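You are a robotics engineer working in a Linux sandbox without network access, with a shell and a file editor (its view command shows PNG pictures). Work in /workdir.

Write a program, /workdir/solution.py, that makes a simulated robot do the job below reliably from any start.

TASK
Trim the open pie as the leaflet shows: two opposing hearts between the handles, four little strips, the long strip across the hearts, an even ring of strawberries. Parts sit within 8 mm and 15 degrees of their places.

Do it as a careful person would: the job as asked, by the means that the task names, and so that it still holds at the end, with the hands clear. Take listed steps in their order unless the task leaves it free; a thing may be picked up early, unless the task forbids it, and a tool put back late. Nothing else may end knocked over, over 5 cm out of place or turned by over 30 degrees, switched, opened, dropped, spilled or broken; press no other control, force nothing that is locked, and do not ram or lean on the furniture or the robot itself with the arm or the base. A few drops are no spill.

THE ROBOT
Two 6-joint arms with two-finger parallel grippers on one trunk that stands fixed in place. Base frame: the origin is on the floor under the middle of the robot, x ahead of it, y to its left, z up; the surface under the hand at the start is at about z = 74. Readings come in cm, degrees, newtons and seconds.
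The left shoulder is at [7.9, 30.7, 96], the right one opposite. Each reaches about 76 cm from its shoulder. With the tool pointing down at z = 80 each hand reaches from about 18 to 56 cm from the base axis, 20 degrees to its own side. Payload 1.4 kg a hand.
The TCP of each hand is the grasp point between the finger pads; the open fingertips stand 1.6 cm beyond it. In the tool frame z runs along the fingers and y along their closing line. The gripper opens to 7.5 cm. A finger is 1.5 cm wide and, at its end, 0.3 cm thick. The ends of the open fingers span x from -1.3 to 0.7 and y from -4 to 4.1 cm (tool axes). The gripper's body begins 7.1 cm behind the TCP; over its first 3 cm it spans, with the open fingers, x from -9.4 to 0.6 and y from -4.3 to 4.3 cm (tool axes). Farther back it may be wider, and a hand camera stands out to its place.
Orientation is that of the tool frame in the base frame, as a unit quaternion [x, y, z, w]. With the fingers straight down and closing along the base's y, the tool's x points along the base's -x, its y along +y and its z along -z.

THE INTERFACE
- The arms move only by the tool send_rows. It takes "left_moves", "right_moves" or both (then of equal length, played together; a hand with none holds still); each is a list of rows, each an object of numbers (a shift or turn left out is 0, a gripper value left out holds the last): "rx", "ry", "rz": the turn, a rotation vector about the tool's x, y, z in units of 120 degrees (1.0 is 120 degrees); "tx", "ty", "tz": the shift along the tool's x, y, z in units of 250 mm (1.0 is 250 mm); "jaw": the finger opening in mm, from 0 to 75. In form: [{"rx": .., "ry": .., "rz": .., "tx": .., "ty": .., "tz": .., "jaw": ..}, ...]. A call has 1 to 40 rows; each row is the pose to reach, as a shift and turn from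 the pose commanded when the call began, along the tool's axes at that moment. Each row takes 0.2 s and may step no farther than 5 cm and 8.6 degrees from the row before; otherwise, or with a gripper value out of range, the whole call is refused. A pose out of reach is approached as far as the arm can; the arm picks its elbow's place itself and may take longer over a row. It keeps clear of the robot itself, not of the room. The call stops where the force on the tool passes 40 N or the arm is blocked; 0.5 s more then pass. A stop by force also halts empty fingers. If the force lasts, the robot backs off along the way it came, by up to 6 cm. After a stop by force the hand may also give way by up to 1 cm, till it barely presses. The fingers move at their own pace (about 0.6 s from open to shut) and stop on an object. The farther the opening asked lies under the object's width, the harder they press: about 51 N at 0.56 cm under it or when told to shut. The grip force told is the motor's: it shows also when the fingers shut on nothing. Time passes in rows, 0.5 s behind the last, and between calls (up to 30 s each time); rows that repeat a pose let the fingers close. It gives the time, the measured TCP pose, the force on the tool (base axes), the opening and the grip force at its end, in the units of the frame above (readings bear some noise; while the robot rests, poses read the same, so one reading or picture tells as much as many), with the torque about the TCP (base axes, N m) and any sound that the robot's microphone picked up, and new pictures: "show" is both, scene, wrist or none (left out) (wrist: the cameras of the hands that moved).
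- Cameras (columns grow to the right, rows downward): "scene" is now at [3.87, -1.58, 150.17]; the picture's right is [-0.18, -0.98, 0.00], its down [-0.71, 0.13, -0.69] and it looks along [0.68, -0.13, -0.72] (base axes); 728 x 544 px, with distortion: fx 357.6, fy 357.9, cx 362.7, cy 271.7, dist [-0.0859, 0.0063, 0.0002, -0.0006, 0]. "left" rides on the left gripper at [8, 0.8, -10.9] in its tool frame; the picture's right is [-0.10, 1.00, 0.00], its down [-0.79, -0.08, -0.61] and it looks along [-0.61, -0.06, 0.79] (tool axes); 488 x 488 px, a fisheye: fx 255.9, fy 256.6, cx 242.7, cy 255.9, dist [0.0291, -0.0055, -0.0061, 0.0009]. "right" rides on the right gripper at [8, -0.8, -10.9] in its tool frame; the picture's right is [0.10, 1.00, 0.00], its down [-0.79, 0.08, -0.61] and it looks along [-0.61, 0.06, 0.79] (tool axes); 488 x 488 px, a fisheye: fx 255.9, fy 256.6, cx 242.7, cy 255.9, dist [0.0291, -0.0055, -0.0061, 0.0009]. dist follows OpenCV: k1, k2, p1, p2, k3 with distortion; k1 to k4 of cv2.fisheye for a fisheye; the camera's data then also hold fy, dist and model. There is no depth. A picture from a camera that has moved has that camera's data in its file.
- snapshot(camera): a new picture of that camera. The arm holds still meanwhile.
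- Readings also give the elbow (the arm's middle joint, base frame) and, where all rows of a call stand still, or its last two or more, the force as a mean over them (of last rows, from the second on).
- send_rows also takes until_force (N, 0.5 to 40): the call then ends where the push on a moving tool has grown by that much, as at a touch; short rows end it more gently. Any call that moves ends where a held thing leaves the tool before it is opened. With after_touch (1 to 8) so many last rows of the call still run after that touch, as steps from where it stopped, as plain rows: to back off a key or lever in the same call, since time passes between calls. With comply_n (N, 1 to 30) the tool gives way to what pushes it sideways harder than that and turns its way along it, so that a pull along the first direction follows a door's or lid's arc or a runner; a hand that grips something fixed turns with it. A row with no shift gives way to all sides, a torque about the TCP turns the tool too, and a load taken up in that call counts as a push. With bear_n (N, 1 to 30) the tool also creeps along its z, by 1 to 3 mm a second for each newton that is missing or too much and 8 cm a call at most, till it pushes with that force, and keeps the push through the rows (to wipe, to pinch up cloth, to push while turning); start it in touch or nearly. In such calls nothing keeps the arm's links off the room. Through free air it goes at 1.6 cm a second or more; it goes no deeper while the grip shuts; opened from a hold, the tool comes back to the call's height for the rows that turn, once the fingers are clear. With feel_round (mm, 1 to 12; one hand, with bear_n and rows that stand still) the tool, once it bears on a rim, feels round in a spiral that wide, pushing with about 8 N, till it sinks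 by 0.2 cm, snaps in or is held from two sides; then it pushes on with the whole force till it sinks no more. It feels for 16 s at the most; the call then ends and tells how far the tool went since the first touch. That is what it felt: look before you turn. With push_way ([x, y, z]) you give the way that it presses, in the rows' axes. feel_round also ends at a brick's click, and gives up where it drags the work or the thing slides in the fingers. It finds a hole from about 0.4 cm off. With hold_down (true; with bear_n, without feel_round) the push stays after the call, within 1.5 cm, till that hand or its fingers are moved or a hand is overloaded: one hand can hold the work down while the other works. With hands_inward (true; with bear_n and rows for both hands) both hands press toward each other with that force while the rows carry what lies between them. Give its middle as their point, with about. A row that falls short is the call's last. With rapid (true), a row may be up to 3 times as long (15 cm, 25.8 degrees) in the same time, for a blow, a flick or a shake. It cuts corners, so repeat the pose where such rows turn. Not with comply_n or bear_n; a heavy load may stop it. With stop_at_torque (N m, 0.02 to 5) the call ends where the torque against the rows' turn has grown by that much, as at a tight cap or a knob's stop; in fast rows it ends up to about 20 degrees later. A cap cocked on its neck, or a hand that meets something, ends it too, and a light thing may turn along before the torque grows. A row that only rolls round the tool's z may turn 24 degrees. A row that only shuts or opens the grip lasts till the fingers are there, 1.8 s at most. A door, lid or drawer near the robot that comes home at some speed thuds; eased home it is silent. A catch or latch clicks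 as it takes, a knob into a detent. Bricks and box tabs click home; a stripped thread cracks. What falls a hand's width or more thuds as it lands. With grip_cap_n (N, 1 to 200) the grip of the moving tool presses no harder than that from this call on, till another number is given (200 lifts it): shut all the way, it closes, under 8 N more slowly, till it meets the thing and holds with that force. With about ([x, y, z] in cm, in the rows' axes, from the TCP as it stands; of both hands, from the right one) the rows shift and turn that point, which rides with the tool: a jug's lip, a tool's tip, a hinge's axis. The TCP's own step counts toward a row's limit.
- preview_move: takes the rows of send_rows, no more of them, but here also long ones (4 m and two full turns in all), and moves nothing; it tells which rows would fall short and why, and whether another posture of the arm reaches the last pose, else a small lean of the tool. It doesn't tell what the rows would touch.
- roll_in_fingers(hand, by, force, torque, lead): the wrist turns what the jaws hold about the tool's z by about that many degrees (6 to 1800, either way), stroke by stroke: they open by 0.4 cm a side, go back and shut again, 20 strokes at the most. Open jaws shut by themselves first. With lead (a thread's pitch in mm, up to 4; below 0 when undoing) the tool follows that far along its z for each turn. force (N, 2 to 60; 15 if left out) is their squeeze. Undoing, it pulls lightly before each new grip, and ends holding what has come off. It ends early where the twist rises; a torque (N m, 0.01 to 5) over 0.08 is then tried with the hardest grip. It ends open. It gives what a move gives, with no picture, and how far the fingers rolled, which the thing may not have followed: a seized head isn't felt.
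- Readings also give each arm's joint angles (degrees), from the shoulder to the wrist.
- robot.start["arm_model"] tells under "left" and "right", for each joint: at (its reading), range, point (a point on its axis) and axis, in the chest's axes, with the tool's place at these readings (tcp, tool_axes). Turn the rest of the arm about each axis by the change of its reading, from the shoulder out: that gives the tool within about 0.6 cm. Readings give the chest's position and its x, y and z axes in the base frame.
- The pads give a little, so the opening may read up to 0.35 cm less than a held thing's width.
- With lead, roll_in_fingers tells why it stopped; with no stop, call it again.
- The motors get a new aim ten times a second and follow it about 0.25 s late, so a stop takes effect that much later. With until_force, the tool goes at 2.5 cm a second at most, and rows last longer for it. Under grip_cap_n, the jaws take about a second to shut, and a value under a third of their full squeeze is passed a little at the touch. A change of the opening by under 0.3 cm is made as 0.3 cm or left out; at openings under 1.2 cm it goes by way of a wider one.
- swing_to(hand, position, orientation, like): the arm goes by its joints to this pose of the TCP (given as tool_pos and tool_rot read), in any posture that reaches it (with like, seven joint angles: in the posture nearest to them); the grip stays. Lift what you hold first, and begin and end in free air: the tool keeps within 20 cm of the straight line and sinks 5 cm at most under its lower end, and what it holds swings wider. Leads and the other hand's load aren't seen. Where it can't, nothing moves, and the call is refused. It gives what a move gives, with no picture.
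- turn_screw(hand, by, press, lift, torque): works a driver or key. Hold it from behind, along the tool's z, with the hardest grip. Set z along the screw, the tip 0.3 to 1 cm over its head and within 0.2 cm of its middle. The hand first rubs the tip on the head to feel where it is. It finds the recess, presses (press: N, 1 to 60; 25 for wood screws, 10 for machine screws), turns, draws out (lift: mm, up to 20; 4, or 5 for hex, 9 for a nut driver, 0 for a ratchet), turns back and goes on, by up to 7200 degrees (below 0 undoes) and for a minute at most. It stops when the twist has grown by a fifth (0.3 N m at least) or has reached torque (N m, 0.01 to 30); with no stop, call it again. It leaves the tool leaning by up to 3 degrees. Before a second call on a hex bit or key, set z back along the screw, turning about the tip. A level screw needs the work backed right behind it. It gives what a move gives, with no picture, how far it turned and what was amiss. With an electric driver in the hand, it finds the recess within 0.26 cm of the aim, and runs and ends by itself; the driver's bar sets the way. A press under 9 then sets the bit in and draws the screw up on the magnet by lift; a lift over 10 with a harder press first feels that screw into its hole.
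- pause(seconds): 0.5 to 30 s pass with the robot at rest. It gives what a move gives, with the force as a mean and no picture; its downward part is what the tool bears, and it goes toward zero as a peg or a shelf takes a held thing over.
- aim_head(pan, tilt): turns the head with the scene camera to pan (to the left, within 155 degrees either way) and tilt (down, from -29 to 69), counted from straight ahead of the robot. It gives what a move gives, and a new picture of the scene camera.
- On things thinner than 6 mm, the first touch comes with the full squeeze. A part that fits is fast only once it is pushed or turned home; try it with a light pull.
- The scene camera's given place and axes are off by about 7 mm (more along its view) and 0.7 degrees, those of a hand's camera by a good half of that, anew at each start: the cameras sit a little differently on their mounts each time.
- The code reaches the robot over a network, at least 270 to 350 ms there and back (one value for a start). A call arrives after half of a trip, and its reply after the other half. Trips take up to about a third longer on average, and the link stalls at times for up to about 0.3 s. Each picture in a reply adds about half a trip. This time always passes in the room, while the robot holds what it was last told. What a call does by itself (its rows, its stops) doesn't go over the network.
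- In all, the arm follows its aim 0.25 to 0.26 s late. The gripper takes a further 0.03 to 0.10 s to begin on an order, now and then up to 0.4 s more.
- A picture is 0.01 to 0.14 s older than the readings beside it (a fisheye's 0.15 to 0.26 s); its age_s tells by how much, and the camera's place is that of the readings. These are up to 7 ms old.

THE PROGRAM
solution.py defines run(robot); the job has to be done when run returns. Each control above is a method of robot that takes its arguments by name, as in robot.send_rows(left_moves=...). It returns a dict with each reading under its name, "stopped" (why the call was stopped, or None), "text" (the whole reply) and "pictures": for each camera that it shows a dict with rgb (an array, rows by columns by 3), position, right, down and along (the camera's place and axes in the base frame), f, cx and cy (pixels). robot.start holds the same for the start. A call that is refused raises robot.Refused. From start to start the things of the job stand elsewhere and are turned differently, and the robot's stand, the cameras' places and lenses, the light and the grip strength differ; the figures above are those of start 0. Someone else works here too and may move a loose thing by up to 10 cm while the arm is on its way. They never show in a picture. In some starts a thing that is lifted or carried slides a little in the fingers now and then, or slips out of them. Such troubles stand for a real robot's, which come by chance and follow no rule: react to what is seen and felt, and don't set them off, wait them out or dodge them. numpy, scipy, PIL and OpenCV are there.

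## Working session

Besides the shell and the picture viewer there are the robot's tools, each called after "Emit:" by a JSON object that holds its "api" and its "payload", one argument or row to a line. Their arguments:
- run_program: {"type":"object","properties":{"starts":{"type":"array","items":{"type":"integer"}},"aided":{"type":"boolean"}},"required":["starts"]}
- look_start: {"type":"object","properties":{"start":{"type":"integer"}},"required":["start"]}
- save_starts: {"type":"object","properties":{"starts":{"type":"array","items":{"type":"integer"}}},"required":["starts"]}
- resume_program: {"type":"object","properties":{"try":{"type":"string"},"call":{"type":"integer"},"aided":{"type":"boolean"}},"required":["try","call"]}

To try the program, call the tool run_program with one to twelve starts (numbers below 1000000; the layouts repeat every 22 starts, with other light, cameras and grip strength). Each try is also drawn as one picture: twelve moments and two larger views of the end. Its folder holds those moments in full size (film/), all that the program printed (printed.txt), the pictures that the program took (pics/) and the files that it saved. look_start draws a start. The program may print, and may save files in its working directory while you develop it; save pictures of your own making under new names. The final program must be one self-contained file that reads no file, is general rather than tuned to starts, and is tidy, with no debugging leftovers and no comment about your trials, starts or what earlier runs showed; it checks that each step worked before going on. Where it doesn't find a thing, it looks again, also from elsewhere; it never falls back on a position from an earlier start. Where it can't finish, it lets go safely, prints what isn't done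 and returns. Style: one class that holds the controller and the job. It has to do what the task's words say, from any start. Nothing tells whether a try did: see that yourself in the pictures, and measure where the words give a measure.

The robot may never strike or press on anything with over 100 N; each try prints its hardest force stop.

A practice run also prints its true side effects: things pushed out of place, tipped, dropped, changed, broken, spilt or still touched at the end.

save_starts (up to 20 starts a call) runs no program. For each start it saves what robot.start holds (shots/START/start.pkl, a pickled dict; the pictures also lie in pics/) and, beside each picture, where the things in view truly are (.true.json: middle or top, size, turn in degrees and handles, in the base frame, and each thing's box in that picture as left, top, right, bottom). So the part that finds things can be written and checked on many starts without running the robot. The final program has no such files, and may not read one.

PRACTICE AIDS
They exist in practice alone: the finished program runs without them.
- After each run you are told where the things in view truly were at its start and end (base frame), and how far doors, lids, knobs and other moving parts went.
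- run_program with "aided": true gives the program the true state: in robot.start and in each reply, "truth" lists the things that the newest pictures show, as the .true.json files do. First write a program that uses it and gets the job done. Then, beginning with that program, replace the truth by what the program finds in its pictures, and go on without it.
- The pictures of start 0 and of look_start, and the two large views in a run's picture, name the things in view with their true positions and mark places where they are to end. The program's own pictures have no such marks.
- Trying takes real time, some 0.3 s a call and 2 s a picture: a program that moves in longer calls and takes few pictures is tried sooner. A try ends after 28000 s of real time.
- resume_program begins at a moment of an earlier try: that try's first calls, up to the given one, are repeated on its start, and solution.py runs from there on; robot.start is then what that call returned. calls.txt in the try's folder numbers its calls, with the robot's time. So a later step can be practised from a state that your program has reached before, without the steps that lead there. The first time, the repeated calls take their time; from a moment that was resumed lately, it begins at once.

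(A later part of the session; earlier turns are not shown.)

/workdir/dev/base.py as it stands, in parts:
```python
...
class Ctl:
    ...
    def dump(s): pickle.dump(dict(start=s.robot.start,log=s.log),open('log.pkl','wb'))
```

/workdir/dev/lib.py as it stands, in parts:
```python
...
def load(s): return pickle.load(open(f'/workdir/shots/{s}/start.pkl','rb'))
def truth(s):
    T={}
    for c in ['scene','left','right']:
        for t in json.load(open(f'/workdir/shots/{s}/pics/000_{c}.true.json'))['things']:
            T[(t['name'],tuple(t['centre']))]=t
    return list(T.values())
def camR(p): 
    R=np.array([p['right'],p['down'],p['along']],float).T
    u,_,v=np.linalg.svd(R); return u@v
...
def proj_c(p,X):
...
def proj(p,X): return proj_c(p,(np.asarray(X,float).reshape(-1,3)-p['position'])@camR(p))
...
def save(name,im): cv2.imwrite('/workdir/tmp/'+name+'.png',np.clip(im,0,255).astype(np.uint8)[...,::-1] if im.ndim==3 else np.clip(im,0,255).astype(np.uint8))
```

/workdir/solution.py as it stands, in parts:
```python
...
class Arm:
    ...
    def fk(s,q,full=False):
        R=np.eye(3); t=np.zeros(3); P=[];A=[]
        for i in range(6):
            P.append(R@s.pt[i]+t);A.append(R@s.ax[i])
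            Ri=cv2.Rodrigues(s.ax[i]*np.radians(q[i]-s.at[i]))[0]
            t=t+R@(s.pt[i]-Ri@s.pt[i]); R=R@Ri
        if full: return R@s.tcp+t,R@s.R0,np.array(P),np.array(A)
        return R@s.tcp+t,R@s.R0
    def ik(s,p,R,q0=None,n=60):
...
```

View /workdir/tmp/a.png

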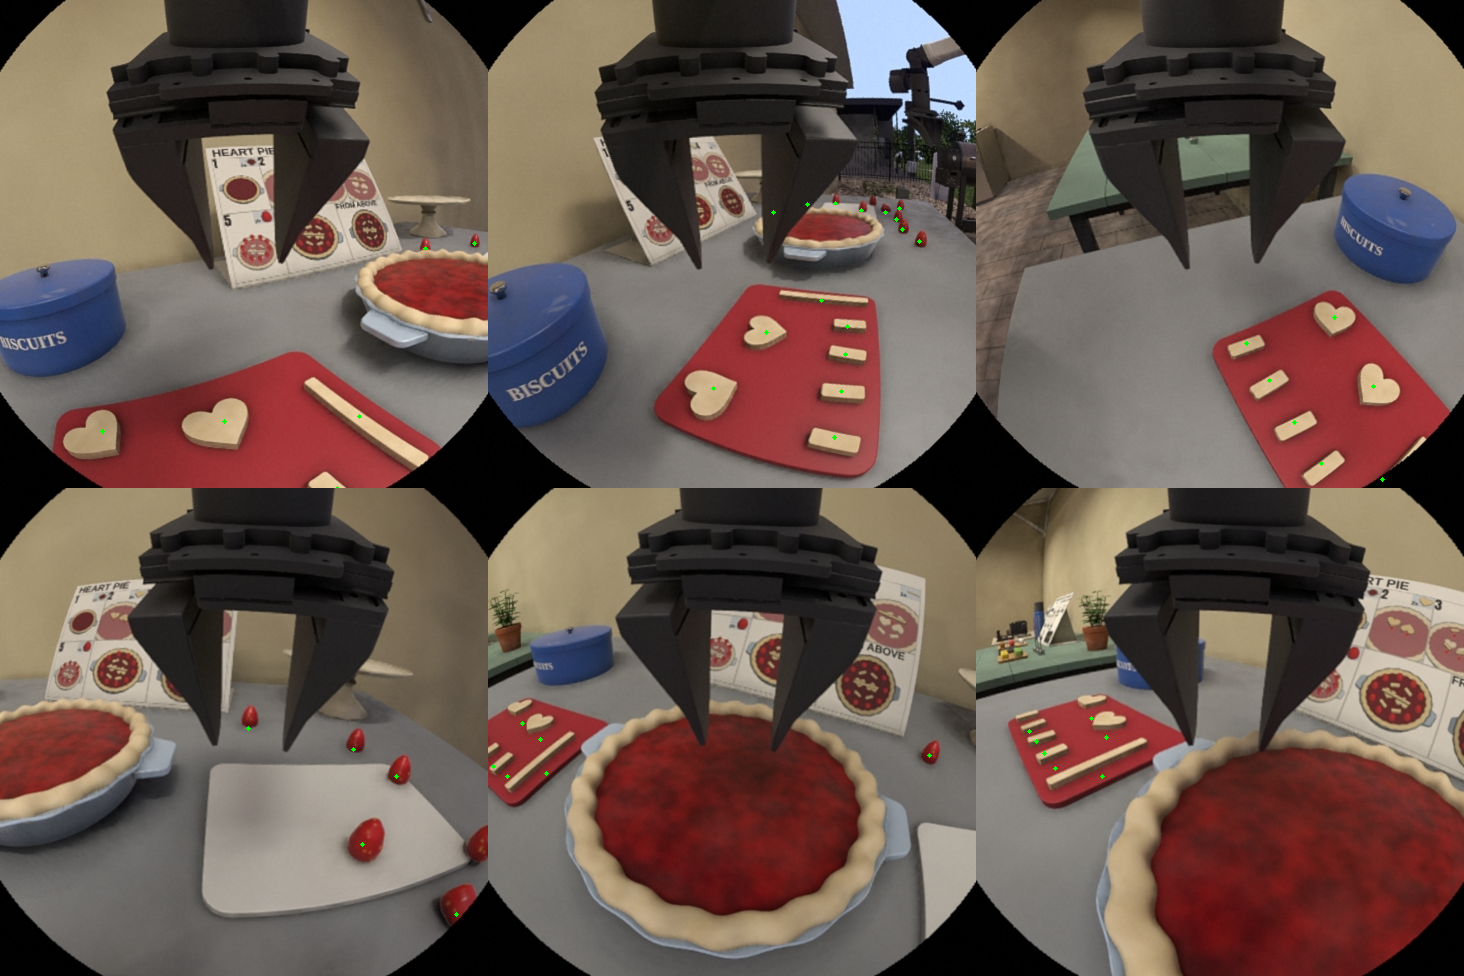

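```bash
cd /workdir/dev; cat > fit.py <<'EOF'
from lib import *
from scipy import ndimage as ni
from scipy.spatial import ConvexHull
def prism(xy,z0,z1): return np.vstack([np.c_[xy,np.full(len(xy),z)] for z in (z0,z1)])
def box(a,b,r=0.0):
    t=np.radians(np.linspace(0,90,5 if r else 1))
    q=np.c_[a/2-r+r*np.cos(t),b/2-r+r*np.sin(t)]
    return np.vstack([q*s for s in ([1,1],[-1,1],[-1,-1],[1,-1])])
def heart(rho=1.3):
    t=np.radians(np.linspace(-47,90,9)); q=np.c_[2.5-rho+rho*np.cos(t),2.1-rho+rho*np.sin(t)]
    return np.vstack([q,q*[-1,1],[[0,-2.1]]])
def revolve(prof,n=24):
    t=np.arange(n)*2*np.pi/n
    return np.vstack([np.c_[r*np.cos(t),r*np.sin(t),np.full(n,z)] for z,r in prof])
BP=[(0,.75),(.3,1.12),(.7,1.33),(1.1,1.4),(1.6,1.36),(2.1,1.2),(2.6,.93),(3.0,.62),(3.3,.27),(3.4,.05)]
SH={'thick pastry heart':prism(heart(),-.4,.4),'little pastry strip':prism(box(3.6,1.4),-.4,.4),'long pastry strip':prism(box(11.6,1.1),-.4,.4),'hulled strawberry':revolve(BP)-[0,0,1.7]}
def Rz(d): return Rot.from_euler('z',d,degrees=True).as_matrix()
def outline(X,o,gap=0.35):
    """silhouette samples (points, outward neighbours) of convex cloud X seen from o"""
    v=X-o; w=v.mean(0); w/=np.linalg.norm(w); a=np.cross(w,[.3,.8,.52]); a/=np.linalg.norm(a); b=np.cross(w,a)
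    g=np.c_[v@a,v@b]/(v@w)[:,None]; H=X[ConvexHull(g).vertices]; H=np.vstack([H,H[:1]])
    s=np.r_[0,np.cumsum(np.linalg.norm(np.diff(H,axis=0),axis=1))]; u=np.arange(gap/2,s[-1],gap)
    P=np.array([np.interp(u,s,H[:,k]) for k in range(3)]).T; i=np.searchsorted(s,u)-1
    N=np.cross(H[i+1]-H[i],P-o); N/=np.linalg.norm(N,axis=1,keepdims=True)
    return P,N
def feat(p):
    im=cv2.GaussianBlur(p['rgb'].astype(np.float32),(0,0),0.7); return im
def search(im,uv,n,reach,red_inside):
    s=np.arange(-reach-3,reach+3.01,0.5); U=(uv[:,None]+s[None,:,None]*n[:,None]).astype(np.float32)
    c=cv2.remap(im,U[...,0],U[...,1],cv2.INTER_LINEAR)
    rho=(c[...,0]-c[...,1])/(c[...,0]+c[...,1]+8); d=c[...,0]-c[...,1]
    sg=1 if red_inside else -1
    a,b=(rho[:,:-12],rho[:,12:]) if red_inside else (rho[:,12:],rho[:,:-12])
    other=(c[:,12:] if red_inside else c[:,:-12])
    g=sg*(d[:,5:-7]-d[:,7:-5]); ok=(a>.38)&(b<.28)&(other[...,1]>55)
    g=np.where(ok,g,0); k=g.argmax(1); i=np.arange(len(k)); kk=np.clip(k,1,g.shape[1]-2)
    y0,y1,y2=g[i,kk-1],g[i,kk],g[i,kk+1]; den=y0-2*y1+y2
    sub=np.where((y0>0)&(y2>0)&(den<0),0.5*(y0-y2)/np.minimum(den,-1e-6),0)
    return s[6:-6][kk]+0.5*np.clip(sub,-1,1),(g[i,k]>5)&(k==kk)
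def campose(p,x):
    R=Rot.from_rotvec(x[3:6],degrees=True).as_matrix()@camR(p); return p['position']+x[:3],R
def fitcam(p,objs,x0=None,reaches=(22,14,8,4,3,3),extra=None):
    im=feat(p); x=np.zeros(6) if x0 is None else x0.copy(); W=np.diag([1/1.5]*3+[1/4.]*3)
    for reach in reaches:
        o,R=campose(p,x); A=[];B=[];NN=[];ID=[]
        for j,(X,red) in enumerate(objs):
            if np.linalg.norm(X.mean(0)-o)>60 or ((X.mean(0)-o)@R)[2]<1: continue
            P,N=outline(X,o); uv=proj_c(p,(P-o)@R); n=proj_c(p,(P+.02*N-o)@R)-uv; n/=np.linalg.norm(n,axis=1,keepdims=True)
            d,ok=search(im,uv,n,reach,red); A.append(P[ok]);B.append((uv+d[:,None]*n)[ok]);NN.append(n[ok]);ID+= [j]*ok.sum()
        if not ID or len(ID)<40: return None
        A,B,NN=map(np.vstack,(A,B,NN))
        def res(x):
            o,R=campose(p,x); return ((proj_c(p,(A-o)@R)-B)*NN).sum(1)
        for it in range(5):
            r=res(x); J=np.array([(res(x+1e-3*e)-r)/1e-3 for e in np.eye(6)]).T
            w=1/(1+(r/max(1,reach/3))**2)/9
            H=J.T@(w[:,None]*J)+W@W; x=x-np.linalg.solve(H,J.T@(w*r)+W@W@x)
    return x,np.linalg.inv(H),r,np.array(ID),B
def objects(T):
    O=[]
    for t in T:
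        if t['tilt']==0: O.append((SH[t['name']]@Rz(t['yaw']).T+t['centre'],'straw' in t['name']))
    return O
EOF
cat > a7.py <<'EOF'
from fit import *
np.set_printoptions(precision=2,suppress=True,linewidth=200)
out={}
for s in (8,9,20):
    D=pickle.load(open(f'/workdir/runs/011_start{s}/log.pkl','rb'))
    S=[e for e in D['log'] if e['tag']=='snap']; O=objects(truth(s)); out[s]=[]
    for i,e in enumerate(S):
        h=e['h'];p=e['r']['pictures'][h]; f=fitcam(p,O)
        if f is None: continue
        x,C,r,ID,B=f; sd=np.sqrt(np.diag(C))
        q=np.array(e['r'][h+'_joint angles'])[[0,1,3,4,5,6]]
        R=Rot.from_quat(e['r'][h+'_tool_rot']).as_matrix(); tcp=np.array(e['r'][h+'_tool_pos'])
        dt=x[:3]+Rot.from_rotvec(x[3:],degrees=True).apply(tcp-p['position'])-(tcp-p['position'])
        good=sd[3:].max()<0.8 and np.median(abs(r))<0.7
        if good: out[s].append((i,h,q,x,C))
        if good and s==9: print(i,h[0],q.round(),'tcp',dt,'rot tool',R.T@x[3:],'sd %.2f res %.2f n%d'%(sd[3:].max(),np.median(abs(r)),len(r)))
    print(s,len(out[s]))
pickle.dump(out,open('/workdir/tmp/cal.pkl','wb'))
EOF
python3 a7.py
```

```text
8 39
1 l [ -0.  48.  60.  51.  60. -52.] tcp [ 0.17 -0.63 -0.02] rot tool [-0.69  1.08  0.17] sd 0.64 res 0.31 n233
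2 l [14. 36. 81. 29. 90. -1.] tcp [ 0.32 -0.36 -0.03] rot tool [-0.79 -0.53  0.4 ] sd 0.56 res 0.32 n272
3 l [  8.  36.  72.  70. 105.  83.] tcp [-0.05  0.48 -0.17] rot tool [ 1.11 -0.41  0.35] sd 0.78 res 0.42 n231
4 l [26. 34. 86. 25. 90.  0.] tcp [ 0.37 -0.37 -0.09] rot tool [-1.05 -0.17  0.64] sd 0.54 res 0.24 n254
5 l [ 30.  44.  67.  56. 131.  71.] tcp [0.29 0.36 0.3 ] rot tool [ 0.31 -1.28  0.21] sd 0.52 res 0.35 n272
6 l [16. 32. 80. 46. 90.  0.] tcp [ 0.26 -0.37 -0.26] rot tool [-1.06 -0.91  0.39] sd 0.62 res 0.29 n295
7 l [ 21.  31.  83.  59. 128.  78.] tcp [0.13 0.54 0.24] rot tool [ 0.74 -0.98 -0.14] sd 0.56 res 0.35 n232
9 l [  9.  42.  76.  55.  87. -26.] tcp [ 0.33 -0.4  -0.34] rot tool [-1.08 -0.    0.12] sd 0.68 res 0.42 n228
10 l [23. 42. 70. 39. 90. -0.] tcp [ 0.3  -0.56 -0.08] rot tool [-0.73 -0.3   0.8 ] sd 0.59 res 0.27 n261
11 l [ 18.  45.  60.  44. 107.  27.] tcp [ 0.3  -0.09  0.14] rot tool [-0.12 -1.05  0.3 ] sd 0.63 res 0.32 n222
12 l [24. 40. 81. 32. 90.  0.] tcp [ 0.41 -0.29 -0.14] rot tool [-0.97 -0.49  0.52] sd 0.45 res 0.30 n277
13 l [19. 41. 72. 54. 98. 35.] tcp [ 0.31  0.01 -0.19] rot tool [ 0.01 -1.35  0.56] sd 0.59 res 0.25 n279
14 l [13. 28. 89. 31. 90.  1.] tcp [ 0.22 -0.41 -0.07] rot tool [-0.96 -0.91  0.38] sd 0.57 res 0.29 n297
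15 l [ 15.  40.  76.  61.  73. -81.] tcp [-0.12 -0.56 -0.26] rot tool [-0.53  1.17  0.18] sd 0.52 res 0.35 n303
17 l [  4.  46.  63.  59. 102.  41.] tcp [ 0.22  0.35 -0.27] rot tool [ 0.03 -0.95 -0.1 ] sd 0.61 res 0.41 n248
18 l [ 17.  23. 102.  12.  90.   0.] tcp [ 0.33 -0.3   0.04] rot tool [-0.98 -0.59  0.36] sd 0.53 res 0.32 n270
20 l [16. 37. 79. 28. 90.  0.] tcp [ 0.42 -0.27  0.03] rot tool [-0.92 -0.18  0.33] sd 0.69 res 0.32 n234
21 l [  6.  34.  83.  54. 106.  60.] tcp [ 0.11  0.39 -0.25] rot tool [ 0.85 -0.79  0.21] sd 0.60 res 0.40 n233
22 l [ 5. 56. 50. 75. 90.  1.] tcp [ 0.38 -0.38 -0.38] rot tool [-1.1  -1.09  0.11] sd 0.68 res 0.26 n272
23 l [18. 55. 56. 66. 91. 20.] tcp [ 0.34 -0.14 -0.49] rot tool [-0.48 -1.3   0.69] sd 0.58 res 0.30 n238
24 r [-24.  33.  94.  28.  90.  -0.] tcp [ 0.57  0.64 -0.83] rot tool [ 1.01  2.7  -0.76] sd 0.52 res 0.48 n204
26 r [ -8.  27. 104.  15.  90.   0.] tcp [ 0.7   0.23 -1.06] rot tool [ 0.99  2.57 -0.84] sd 0.55 res 0.41 n140
27 r [-28.  42.  60.  73.  84. -53.] tcp [ 0.3   1.31 -0.6 ] rot tool [-1.04  2.7  -0.73] sd 0.38 res 0.31 n272
28 r [-23.  38.  80.  50.  90.  -0.] tcp [ 0.4   0.66 -0.73] rot tool [ 0.82  2.73 -0.81] sd 0.48 res 0.52 n190
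29 r [-16.  33.  85.  64.  87.  76.] tcp [ 0.23 -0.1  -0.75] rot tool [ 2.42 -0.33 -0.73] sd 0.54 res 0.46 n164
30 r [-10.  43.  62.  47.  90.   0.] tcp [ 0.41  0.39 -0.99] rot tool [ 0.96  2.23 -0.87] sd 0.79 res 0.42 n145
31 r [ -34.   54.   55.   78.   66. -107.] tcp [ 0.09  1.6  -0.57] rot tool [-2.36  0.93 -0.36] sd 0.25 res 0.50 n276
32 r [-18.  40.  74.  54.  89.  -0.] tcp [ 0.35  0.54 -0.7 ] rot tool [ 0.56  2.43 -0.85] sd 0.50 res 0.45 n154
33 r [-18.  45.  61.  67.  99.  53.] tcp [ 0.3  -0.01 -0.68] rot tool [ 2.23  0.99 -1.17] sd 0.58 res 0.41 n175
34 r [-28.  48.  50.  72.  90.   0.] tcp [ 0.53  0.86 -0.63] rot tool [ 1.01  2.73 -0.97] sd 0.59 res 0.37 n191
35 r [-25.  36.  92.  54.  85.  86.] tcp [ 0.08  0.09 -0.86] rot tool [ 2.36 -0.44 -0.61] sd 0.37 res 0.45 n196
36 r [20. 56. 48. 57. 90.  0.] tcp [ 0.28  0.31 -0.82] rot tool [ 1.38  2.49 -1.04] sd 0.54 res 0.19 n295
38 r [15. 48. 62. 45. 90. -0.] tcp [ 0.39  0.29 -0.95] rot tool [ 1.23  2.61 -1.  ] sd 0.67 res 0.20 n228
39 r [ 23.  61.  33.  83. 119.  85.] tcp [ 0.52 -0.8  -0.47] rot tool [ 1.69 -0.88 -1.87] sd 0.43 res 0.42 n227
41 r [ 22.  54.  58.  37.  82. -12.] tcp [ 0.24  0.39 -0.95] rot tool [ 0.87  3.18 -0.92] sd 0.49 res 0.22 n243
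44 r [ 8. 43. 75. 43. 90.  0.] tcp [ 0.45  0.26 -0.83] rot tool [ 1.29  2.69 -1.04] sd 0.36 res 0.20 n193
45 r [23. 46. 71. 22. 89. -0.] tcp [ 0.49  0.4  -0.9 ] rot tool [ 1.34  2.73 -1.09] sd 0.51 res 0.24 n220
46 r [14. 61. 42. 66. 90. -0.] tcp [ 0.23  0.28 -0.79] rot tool [ 1.28  2.44 -1.08] sd 0.67 res 0.18 n235
9 38
20 35
```

```bash
cd /workdir/dev; cat > a8.py <<'EOF'
from fit import *
from scipy.optimize import least_squares
np.set_printoptions(precision=2,suppress=True,linewidth=200)
out=pickle.load(open('/workdir/tmp/cal.pkl','rb'))
def design(a,q,qc,p,R,tcp):
    x,Rq,P,A=a.fk(q,True); o=p['position']; k=np.pi/180
    Jq=np.vstack([np.cross(A,o-P).T*k,A.T])
    Jc=np.zeros((6,6)); Jc[:3,:3]=R; Jc[3:,3:]=R
    Jb=np.eye(6); Jb[:3,3:]=np.cross(np.eye(3),o-P[0]).T*k
    ms=[(1,(P[1]+P[2])/2,1.2),(2,(P[2]+P[3])/2,0.9),(3,P[3],0.5),(4,P[5],0.4),(5,x+Rq@[-4.4,0,-9],0.8)]
    tau=np.array([sum(m*np.cross(c-P[j],[0,0,-9.8])@A[j] for i,c,m in ms if i>=j)/100 for j in range(6)])
    sg=np.clip((qc-q)/np.array([.25,.75,.6,.4,.4,.5]),-1,1)
    return dict(q=Jq,cam=Jc,base=Jb,sag=Jq*tau,back=Jq*sg,play=Jq*np.tanh(tau/0.1)),tau
SD=dict(q=[2]*6,cam=[.3]*3+[.4]*3,base=[.4]*3+[.5]*3,sag=[0,.2,.2,1,1,1],back=[.4]*6,play=[0,0,0,.5,.5,.5])
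for s in (8,9,20):
  D=pickle.load(open(f'/workdir/runs/011_start{s}/log.pkl','rb')); S=[e for e in D['log'] if e['tag']=='snap']
  for h in ('left','right'):
    a=Arm(D['start'],h); L=[]
    for i,hh,q,x,C in out[s]:
        if hh!=h: continue
        e=S[i]; p=e['r']['pictures'][h]; R=Rot.from_quat(e['r'][h+'_tool_rot']).as_matrix()
        qc,_=a.ik(*e['cmd'],q); J,tau=design(a,q,qc,p,R,np.array(e['r'][h+'_tool_pos']))
        L.append((J,x,np.linalg.cholesky(np.linalg.inv(C*0.3+np.diag([.03]*3+[.05]*3)**2)).T))
    for keys in (['q','cam'],['q','cam','base'],['q','cam','sag'],['q','cam','back'],['q','cam','play'],['q','cam','sag','back','play']):
        sd=np.concatenate([SD[k] for k in keys])+1e-6
        A=np.vstack([W@np.hstack([J[k] for k in keys]) for J,x,W in L]); b=np.concatenate([W@x for J,x,W in L])
        th=np.linalg.solve(A.T@A+np.diag(1/sd**2),A.T@b)
        r=np.array([x-np.hstack([J[k] for k in keys])@th for J,x,W in L])
        print(s,h[0],len(L),'+'.join(keys).ljust(20),'chi %.2f'%np.sqrt(np.mean((A@th-b)**2)),r.std(0),th if len(keys) in(2,5) else '')
EOF
python3 a8.py
```

```text
8 l 21 q+cam                chi 2.02 [0.17 0.08 0.18 0.24 0.32 0.25] [-0.21  0.4   0.4  -0.87 -1.01  0.5  -0.46 -0.15 -0.35 -0.18 -0.44  0.09]
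8 l 21 q+cam+base           chi 1.34 [0.14 0.07 0.06 0.14 0.35 0.16] 
8 l 21 q+cam+sag            chi 1.76 [0.15 0.05 0.16 0.15 0.26 0.25] 
8 l 21 q+cam+back           chi 1.65 [0.16 0.07 0.18 0.23 0.3  0.18] 
8 l 21 q+cam+play           chi 1.90 [0.16 0.07 0.18 0.22 0.29 0.24] 
8 l 21 q+cam+sag+back+play  chi 1.34 [0.15 0.04 0.16 0.16 0.29 0.2 ] [-0.33 -1.36 -0.13 -0.84 -1.15  0.35 -0.43 -0.28  0.12 -0.42 -0.42  0.08  0.    0.09  0.14  0.31  1.16  0.03 -0.2  -0.05  0.    0.   -0.12 -0.11  0.   -0.   -0.    0.21 -0.02  0.07]
8 r 18 q+cam                chi 5.29 [0.25 0.42 0.28 0.39 0.46 0.24] [ 1.35  2.75 -2.82  3.38  0.24  1.28 -0.3  -1.03 -0.42 -0.86  0.17  0.41]
8 r 18 q+cam+base           chi 1.48 [0.11 0.12 0.1  0.2  0.25 0.19] 
8 r 18 q+cam+sag            chi 4.41 [0.19 0.42 0.18 0.56 0.27 0.23] 
8 r 18 q+cam+back           chi 4.77 [0.19 0.43 0.21 0.51 0.35 0.17] 
8 r 18 q+cam+play           chi 5.15 [0.24 0.42 0.28 0.49 0.37 0.24] 
8 r 18 q+cam+sag+back+play  chi 4.25 [0.19 0.4  0.17 0.55 0.29 0.18] [ 1.22  3.77 -7.3   4.69  0.05  1.26 -0.12 -0.93  0.21 -0.64 -0.12  0.32  0.   -0.11  0.59  0.63 -2.52 -0.01 -0.08  0.04  0.14  0.04  0.11 -0.13  0.    0.   -0.   -0.    0.6  -0.01]
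9 l 20 q+cam                chi 1.65 [0.08 0.12 0.11 0.31 0.25 0.24] [ 0.52 -0.69  0.96 -0.74  1.08  0.08 -0.41  0.01  0.42  0.15  0.1  -0.01]
9 l 20 q+cam+base           chi 1.44 [0.07 0.13 0.12 0.28 0.26 0.24] 
9 l 20 q+cam+sag            chi 1.60 [0.08 0.12 0.1  0.29 0.25 0.24] 
9 l 20 q+cam+back           chi 1.25 [0.08 0.11 0.1  0.31 0.24 0.14] 
9 l 20 q+cam+play           chi 1.57 [0.08 0.12 0.1  0.29 0.22 0.23] 
9 l 20 q+cam+sag+back+play  chi 1.09 [0.07 0.1  0.08 0.27 0.19 0.14] [ 0.56 -1.51  0.55 -0.76  1.12  0.09 -0.49  0.04  0.56  0.17 -0.12 -0.05  0.    0.06  0.09  0.33  0.03 -0.   -0.16 -0.07 -0.03  0.04 -0.05 -0.07  0.   -0.    0.    0.06  0.32 -0.01]
9 r 18 q+cam                chi 3.99 [0.23 0.3  0.13 0.37 0.26 0.13] [ 0.63  1.19 -1.79  2.63  1.04 -0.29 -0.5   0.54  0.82  0.49  0.3   0.01]
9 r 18 q+cam+base           chi 1.21 [0.11 0.1  0.11 0.14 0.19 0.09] 
9 r 18 q+cam+sag            chi 3.57 [0.2  0.3  0.13 0.38 0.27 0.14] 
9 r 18 q+cam+back           chi 3.29 [0.2  0.26 0.16 0.39 0.35 0.24] 
9 r 18 q+cam+play           chi 3.76 [0.2  0.3  0.14 0.41 0.24 0.13] 
9 r 18 q+cam+sag+back+play  chi 3.05 [0.19 0.25 0.16 0.36 0.37 0.24] [ 0.66  0.28 -2.04  2.66  1.23 -0.12 -0.63  0.44  0.97  0.25  0.48 -0.04  0.    0.05  0.08  0.37 -2.47  0.    0.31 -0.07 -0.05 -0.2   0.25  0.27  0.    0.   -0.    0.01  0.21  0.01]
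20 l 20 q+cam                chi 3.38 [0.16 0.18 0.26 0.15 0.45 0.28] [-0.47  1.24 -0.64  1.67 -1.06 -4.42 -0.14 -0.6  -0.24  0.18  0.2   0.24]
20 l 20 q+cam+base           chi 1.40 [0.09 0.11 0.05 0.18 0.24 0.23] 
20 l 20 q+cam+sag            chi 2.63 [0.14 0.2  0.18 0.19 0.46 0.24] 
20 l 20 q+cam+back           chi 2.73 [0.17 0.18 0.21 0.13 0.51 0.21] 
20 l 20 q+cam+play           chi 3.24 [0.15 0.18 0.26 0.16 0.47 0.28] 
20 l 20 q+cam+sag+back+play  chi 2.19 [0.15 0.18 0.17 0.18 0.49 0.18] [-0.5   1.94 -3.02  3.1  -0.83 -4.35  0.1  -0.61  0.33  0.36 -0.53  0.29  0.   -0.07  0.18  0.76  0.64 -0.   -0.18 -0.12 -0.02 -0.1  -0.22 -0.11  0.    0.   -0.    0.06  0.21 -0.01]
20 r 15 q+cam                chi 2.51 [0.18 0.19 0.08 0.44 0.19 0.18] [-1.26  0.65 -0.56 -0.06 -2.88 -0.06 -0.06  0.01 -0.38  0.21 -0.07  0.02]
20 r 15 q+cam+base           chi 1.24 [0.13 0.15 0.05 0.17 0.2  0.2 ] 
20 r 15 q+cam+sag            chi 2.41 [0.19 0.16 0.09 0.42 0.22 0.19] 
20 r 15 q+cam+back           chi 2.15 [0.18 0.17 0.11 0.45 0.24 0.2 ] 
20 r 15 q+cam+play           chi 2.49 [0.19 0.19 0.09 0.45 0.22 0.21] 
20 r 15 q+cam+sag+back+play  chi 1.87 [0.17 0.15 0.12 0.39 0.24 0.18] [-1.18 -0.77  0.37 -0.01 -2.84  0.01 -0.03 -0.09 -0.22  0.02  0.    0.05  0.    0.1  -0.13  0.12 -2.03  0.   -0.27 -0.13  0.07 -0.03  0.03 -0.02  0.   -0.    0.   -0.11  0.56  0.  ]
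```

```bash
cd /workdir/dev; sed -i "s/base=\[.4\]\*3+\[.5\]\*3/base=[1.2]*3+[.7]*3/; s/for keys in (.*/for keys in (['q','cam','base'],['q','cam','base','sag','back','play']):/; s/th if len(keys) in(2,5) else ''/''.join('\\\\n      %s %s'%(k,th[6*i:6*i+6]) for i,k in enumerate(keys)) if len(keys)>3 else ''/" a8.py; python3 a8.py
```

```text
8 l 21 q+cam+base           chi 1.34 [0.14 0.07 0.06 0.14 0.35 0.16] 
8 l 21 q+cam+base+sag+back+play chi 0.66 [0.1  0.05 0.05 0.11 0.25 0.1 ] 
      q [-0.37 -0.88  0.56 -0.87 -1.46  0.51]
      cam [-0.4  -0.15  0.01 -0.07 -0.46  0.03]
      base [-0.14 -0.1  -0.23  0.29 -1.11  0.05]
      sag [0.   0.08 0.03 0.26 0.87 0.  ]
      back [-0.18 -0.05 -0.01 -0.01 -0.09 -0.07]
      play [ 0.   -0.    0.    0.15  0.04  0.  ]
8 r 18 q+cam+base           chi 1.48 [0.11 0.12 0.1  0.2  0.25 0.19] 
8 r 18 q+cam+base+sag+back+play chi 0.75 [0.1  0.07 0.07 0.14 0.17 0.11] 
      q [-0.24 -0.49  0.76  4.05 -0.32 -0.13]
      cam [-0.23 -0.62  0.12 -0.55 -0.08  0.24]
      base [ 1.7  -0.   -0.61 -0.17 -1.13 -0.03]
      sag [ 0.    0.09 -0.14  0.51  0.64 -0.  ]
      back [-0.2  -0.1  -0.01 -0.02 -0.09 -0.09]
      play [ 0.   -0.    0.    0.11  0.01 -0.  ]
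9 l 20 q+cam+base           chi 1.44 [0.06 0.13 0.12 0.28 0.26 0.24] 
9 l 20 q+cam+base+sag+back+play chi 0.69 [0.07 0.1  0.09 0.23 0.2  0.12] 
      q [ 0.24 -0.35  0.27 -0.13  1.11 -0.03]
      cam [-0.55  0.09  0.41  0.41 -0.09 -0.03]
      base [-0.07 -0.32 -0.58 -0.08 -1.37 -0.03]
      sag [ 0.    0.07  0.02  0.2   0.51 -0.  ]
      back [-0.17 -0.07 -0.03 -0.02 -0.13 -0.09]
      play [ 0.   -0.    0.    0.12  0.09 -0.  ]
9 r 18 q+cam+base           chi 1.21 [0.11 0.1  0.11 0.14 0.19 0.09] 
9 r 18 q+cam+base+sag+back+play chi 0.72 [0.09 0.07 0.11 0.12 0.19 0.1 ] 
      q [ 0.3  -0.91  0.65  2.57  1.24 -0.52]
      cam [-0.5   0.29  0.57 -0.06  0.34 -0.13]
      base [ 1.1   0.26 -0.65 -0.07 -0.74  0.04]
      sag [ 0.    0.07 -0.05  0.15  0.5  -0.  ]
      back [-0.16 -0.06 -0.02 -0.05 -0.07 -0.02]
      play [ 0.   -0.    0.    0.14  0.03 -0.  ]
20 l 20 q+cam+base           chi 1.40 [0.09 0.11 0.05 0.18 0.24 0.23] 
20 l 20 q+cam+base+sag+back+play chi 0.58 [0.06 0.06 0.03 0.11 0.16 0.13] 
      q [ 0.04 -0.42  0.72  2.53 -1.1  -3.56]
      cam [ 0.36 -0.53  0.08  0.39 -0.4   0.33]
      base [ 1.34 -0.06 -0.34  0.3  -1.17 -0.01]
      sag [ 0.    0.07 -0.03  0.45  0.63 -0.  ]
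      back [-0.2  -0.06 -0.01 -0.02 -0.09 -0.06]
      play [ 0.   -0.    0.    0.22  0.25 -0.  ]
20 r 15 q+cam+base           chi 1.24 [0.13 0.15 0.05 0.17 0.19 0.2 ] 
20 r 15 q+cam+base+sag+back+play chi 0.77 [0.13 0.11 0.06 0.15 0.22 0.16] 
      q [-0.85  0.97 -0.09 -0.46 -3.04  0.24]
      cam [-0.13 -0.15 -0.13  0.11  0.17  0.06]
      base [ 0.01 -0.33 -0.05 -0.2  -1.5  -0.1 ]
      sag [ 0.    0.03  0.04  0.08 -0.06 -0.  ]
      back [-0.2  -0.05 -0.01 -0.02 -0.05 -0.08]
      play [ 0.    0.   -0.    0.12  0.13 -0.  ]
```

```bash
cd /workdir/dev; cat > a9.py <<'EOF'
exec(open('a8.py').read().split('for s in (8,9,20)')[0])
V=[]
keys=['q','cam','base','sag','back','play']
for s in (8,9,20):
  D=pickle.load(open(f'/workdir/runs/011_start{s}/log.pkl','rb')); S=[e for e in D['log'] if e['tag']=='snap']
  for h in ('left','right'):
    a=Arm(D['start'],h); JJ={}
    for i,e in enumerate(S):
        if e['h']!=h: continue
        p=e['r']['pictures'][h]; R=Rot.from_quat(e['r'][h+'_tool_rot']).as_matrix(); q=np.array(e['r'][h+'_joint angles'])[[0,1,3,4,5,6]]
        qc,_=a.ik(*e['cmd'],q); J,tau=design(a,q,qc,p,R,np.array(e['r'][h+'_tool_pos'])); JJ[i]=np.hstack([J[k] for k in keys])
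    L=[(JJ[i],x,np.linalg.cholesky(np.linalg.inv(C*0.3+np.diag([.03]*3+[.05]*3)**2)).T) for i,hh,q,x,C in out[s] if hh==h]
    sd=np.concatenate([SD[k] for k in keys])+1e-6
    A=np.vstack([W@J for J,x,W in L]); b=np.concatenate([W@x for J,x,W in L]); th=np.linalg.solve(A.T@A+np.diag(1/sd**2),A.T@b)
    for i,J in JJ.items():
        p=dict(S[i]['r']['pictures'][h]); o,R=campose(p,J@th); p.update(position=o,right=R[:,0],down=R[:,1],along=R[:,2],s=s,h=h,i=i,mount=th[6:12]); V.append(p)
pickle.dump(V,open('/workdir/tmp/views.pkl','wb'))
EOF
python3 a9.py; cat > a10.py <<'EOF'
from lib import *
V=pickle.load(open('/workdir/tmp/views.pkl','rb'))
def ortho(p,c,z,half=18,s=13):
    u=np.arange(-half,half,1/s); Y,X=np.meshgrid(-u,-u)
    uv=proj(p,np.c_[X.ravel()+c[0],Y.ravel()+c[1],np.full(X.size,z)]).reshape(X.shape+(2,)).astype(np.float32)
    return cv2.remap(p['rgb'],uv[...,0],uv[...,1],cv2.INTER_CUBIC).astype(float)
if __name__=='__main__':
  W=[p for p in V if p['s']==8 and p['h']=='right' and p['i']>=36]
  for p in W: print(p['i'],p['position'].round(1),p['along'].round(2))
  from scipy.optimize import minimize
  # filling height by photo consistency
  for z in np.arange(76.6,79.2,0.2):
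    O=[ortho(p,(52.5,-35),z,7,8) for p in W]; ok=[(o[...,0]>2.5*o[...,1]+5) for o in O]
    H=[cv2.GaussianBlur(o[...,0],(0,0),1)-cv2.GaussianBlur(o[...,0],(0,0),5) for o in O]; ok=[cv2.erode(k.astype(np.uint8),np.ones((21,21)))>0 for k in ok]
    c=[np.corrcoef(H[i][ok[i]&ok[j]],H[j][ok[i]&ok[j]])[0,1] for i in range(len(W)) for j in range(i) if (ok[i]&ok[j]).sum()>2000]
    print('%.1f %.3f'%(z,np.mean(c)),end=' | ')
  ims=[ortho(p,(52.5,-35),77.8) for p in W[:6]]
  save('a',np.vstack([np.hstack(ims[:3]),np.hstack(ims[3:])])*1.3)
EOF
python3 a10.py
```

```text
36 [ 33.3 -28.8  96. ] [ 0.77  0.17 -0.61]
37 [ 43.4 -49.6  93.3] [ 0.75  0.37 -0.55]
38 [ 38.6 -28.1  96.3] [ 0.52  0.14 -0.84]
39 [ 56.9 -31.6  96.2] [-0.19 -0.57 -0.8 ]
40 [ 32.6 -34.3  90. ] [ 0.97 -0.05 -0.25]
41 [ 36.3 -40.4  95.7] [ 0.61  0.19 -0.77]
42 [ 35.6 -37.7  91.1] [ 0.85 -0.11 -0.52]
43 [ 46.4 -34.4  94.1] [ 0.16 -0.73 -0.67]
44 [ 38.3 -29.6  90.6] [ 0.93  0.11 -0.36]
45 [ 36.6 -49.5 101.7] [ 0.51  0.48 -0.71]
46 [ 34.9 -36.9  95.6] [ 0.73 -0.06 -0.68]
47 [ 41.4 -20.2 100. ] [ 0.11 -0.53 -0.84]
76.6 0.020 | 76.8 0.049 | 77.0 0.084 | 77.2 0.124 | 77.4 0.213 | 77.6 0.330 | 77.8 0.496 | 78.0 0.717 | 78.2 0.906 | 78.4 0.959 | 78.6 0.825 | 78.8 0.584 | 79.0 0.361 | 79.2 0.219 | 
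```

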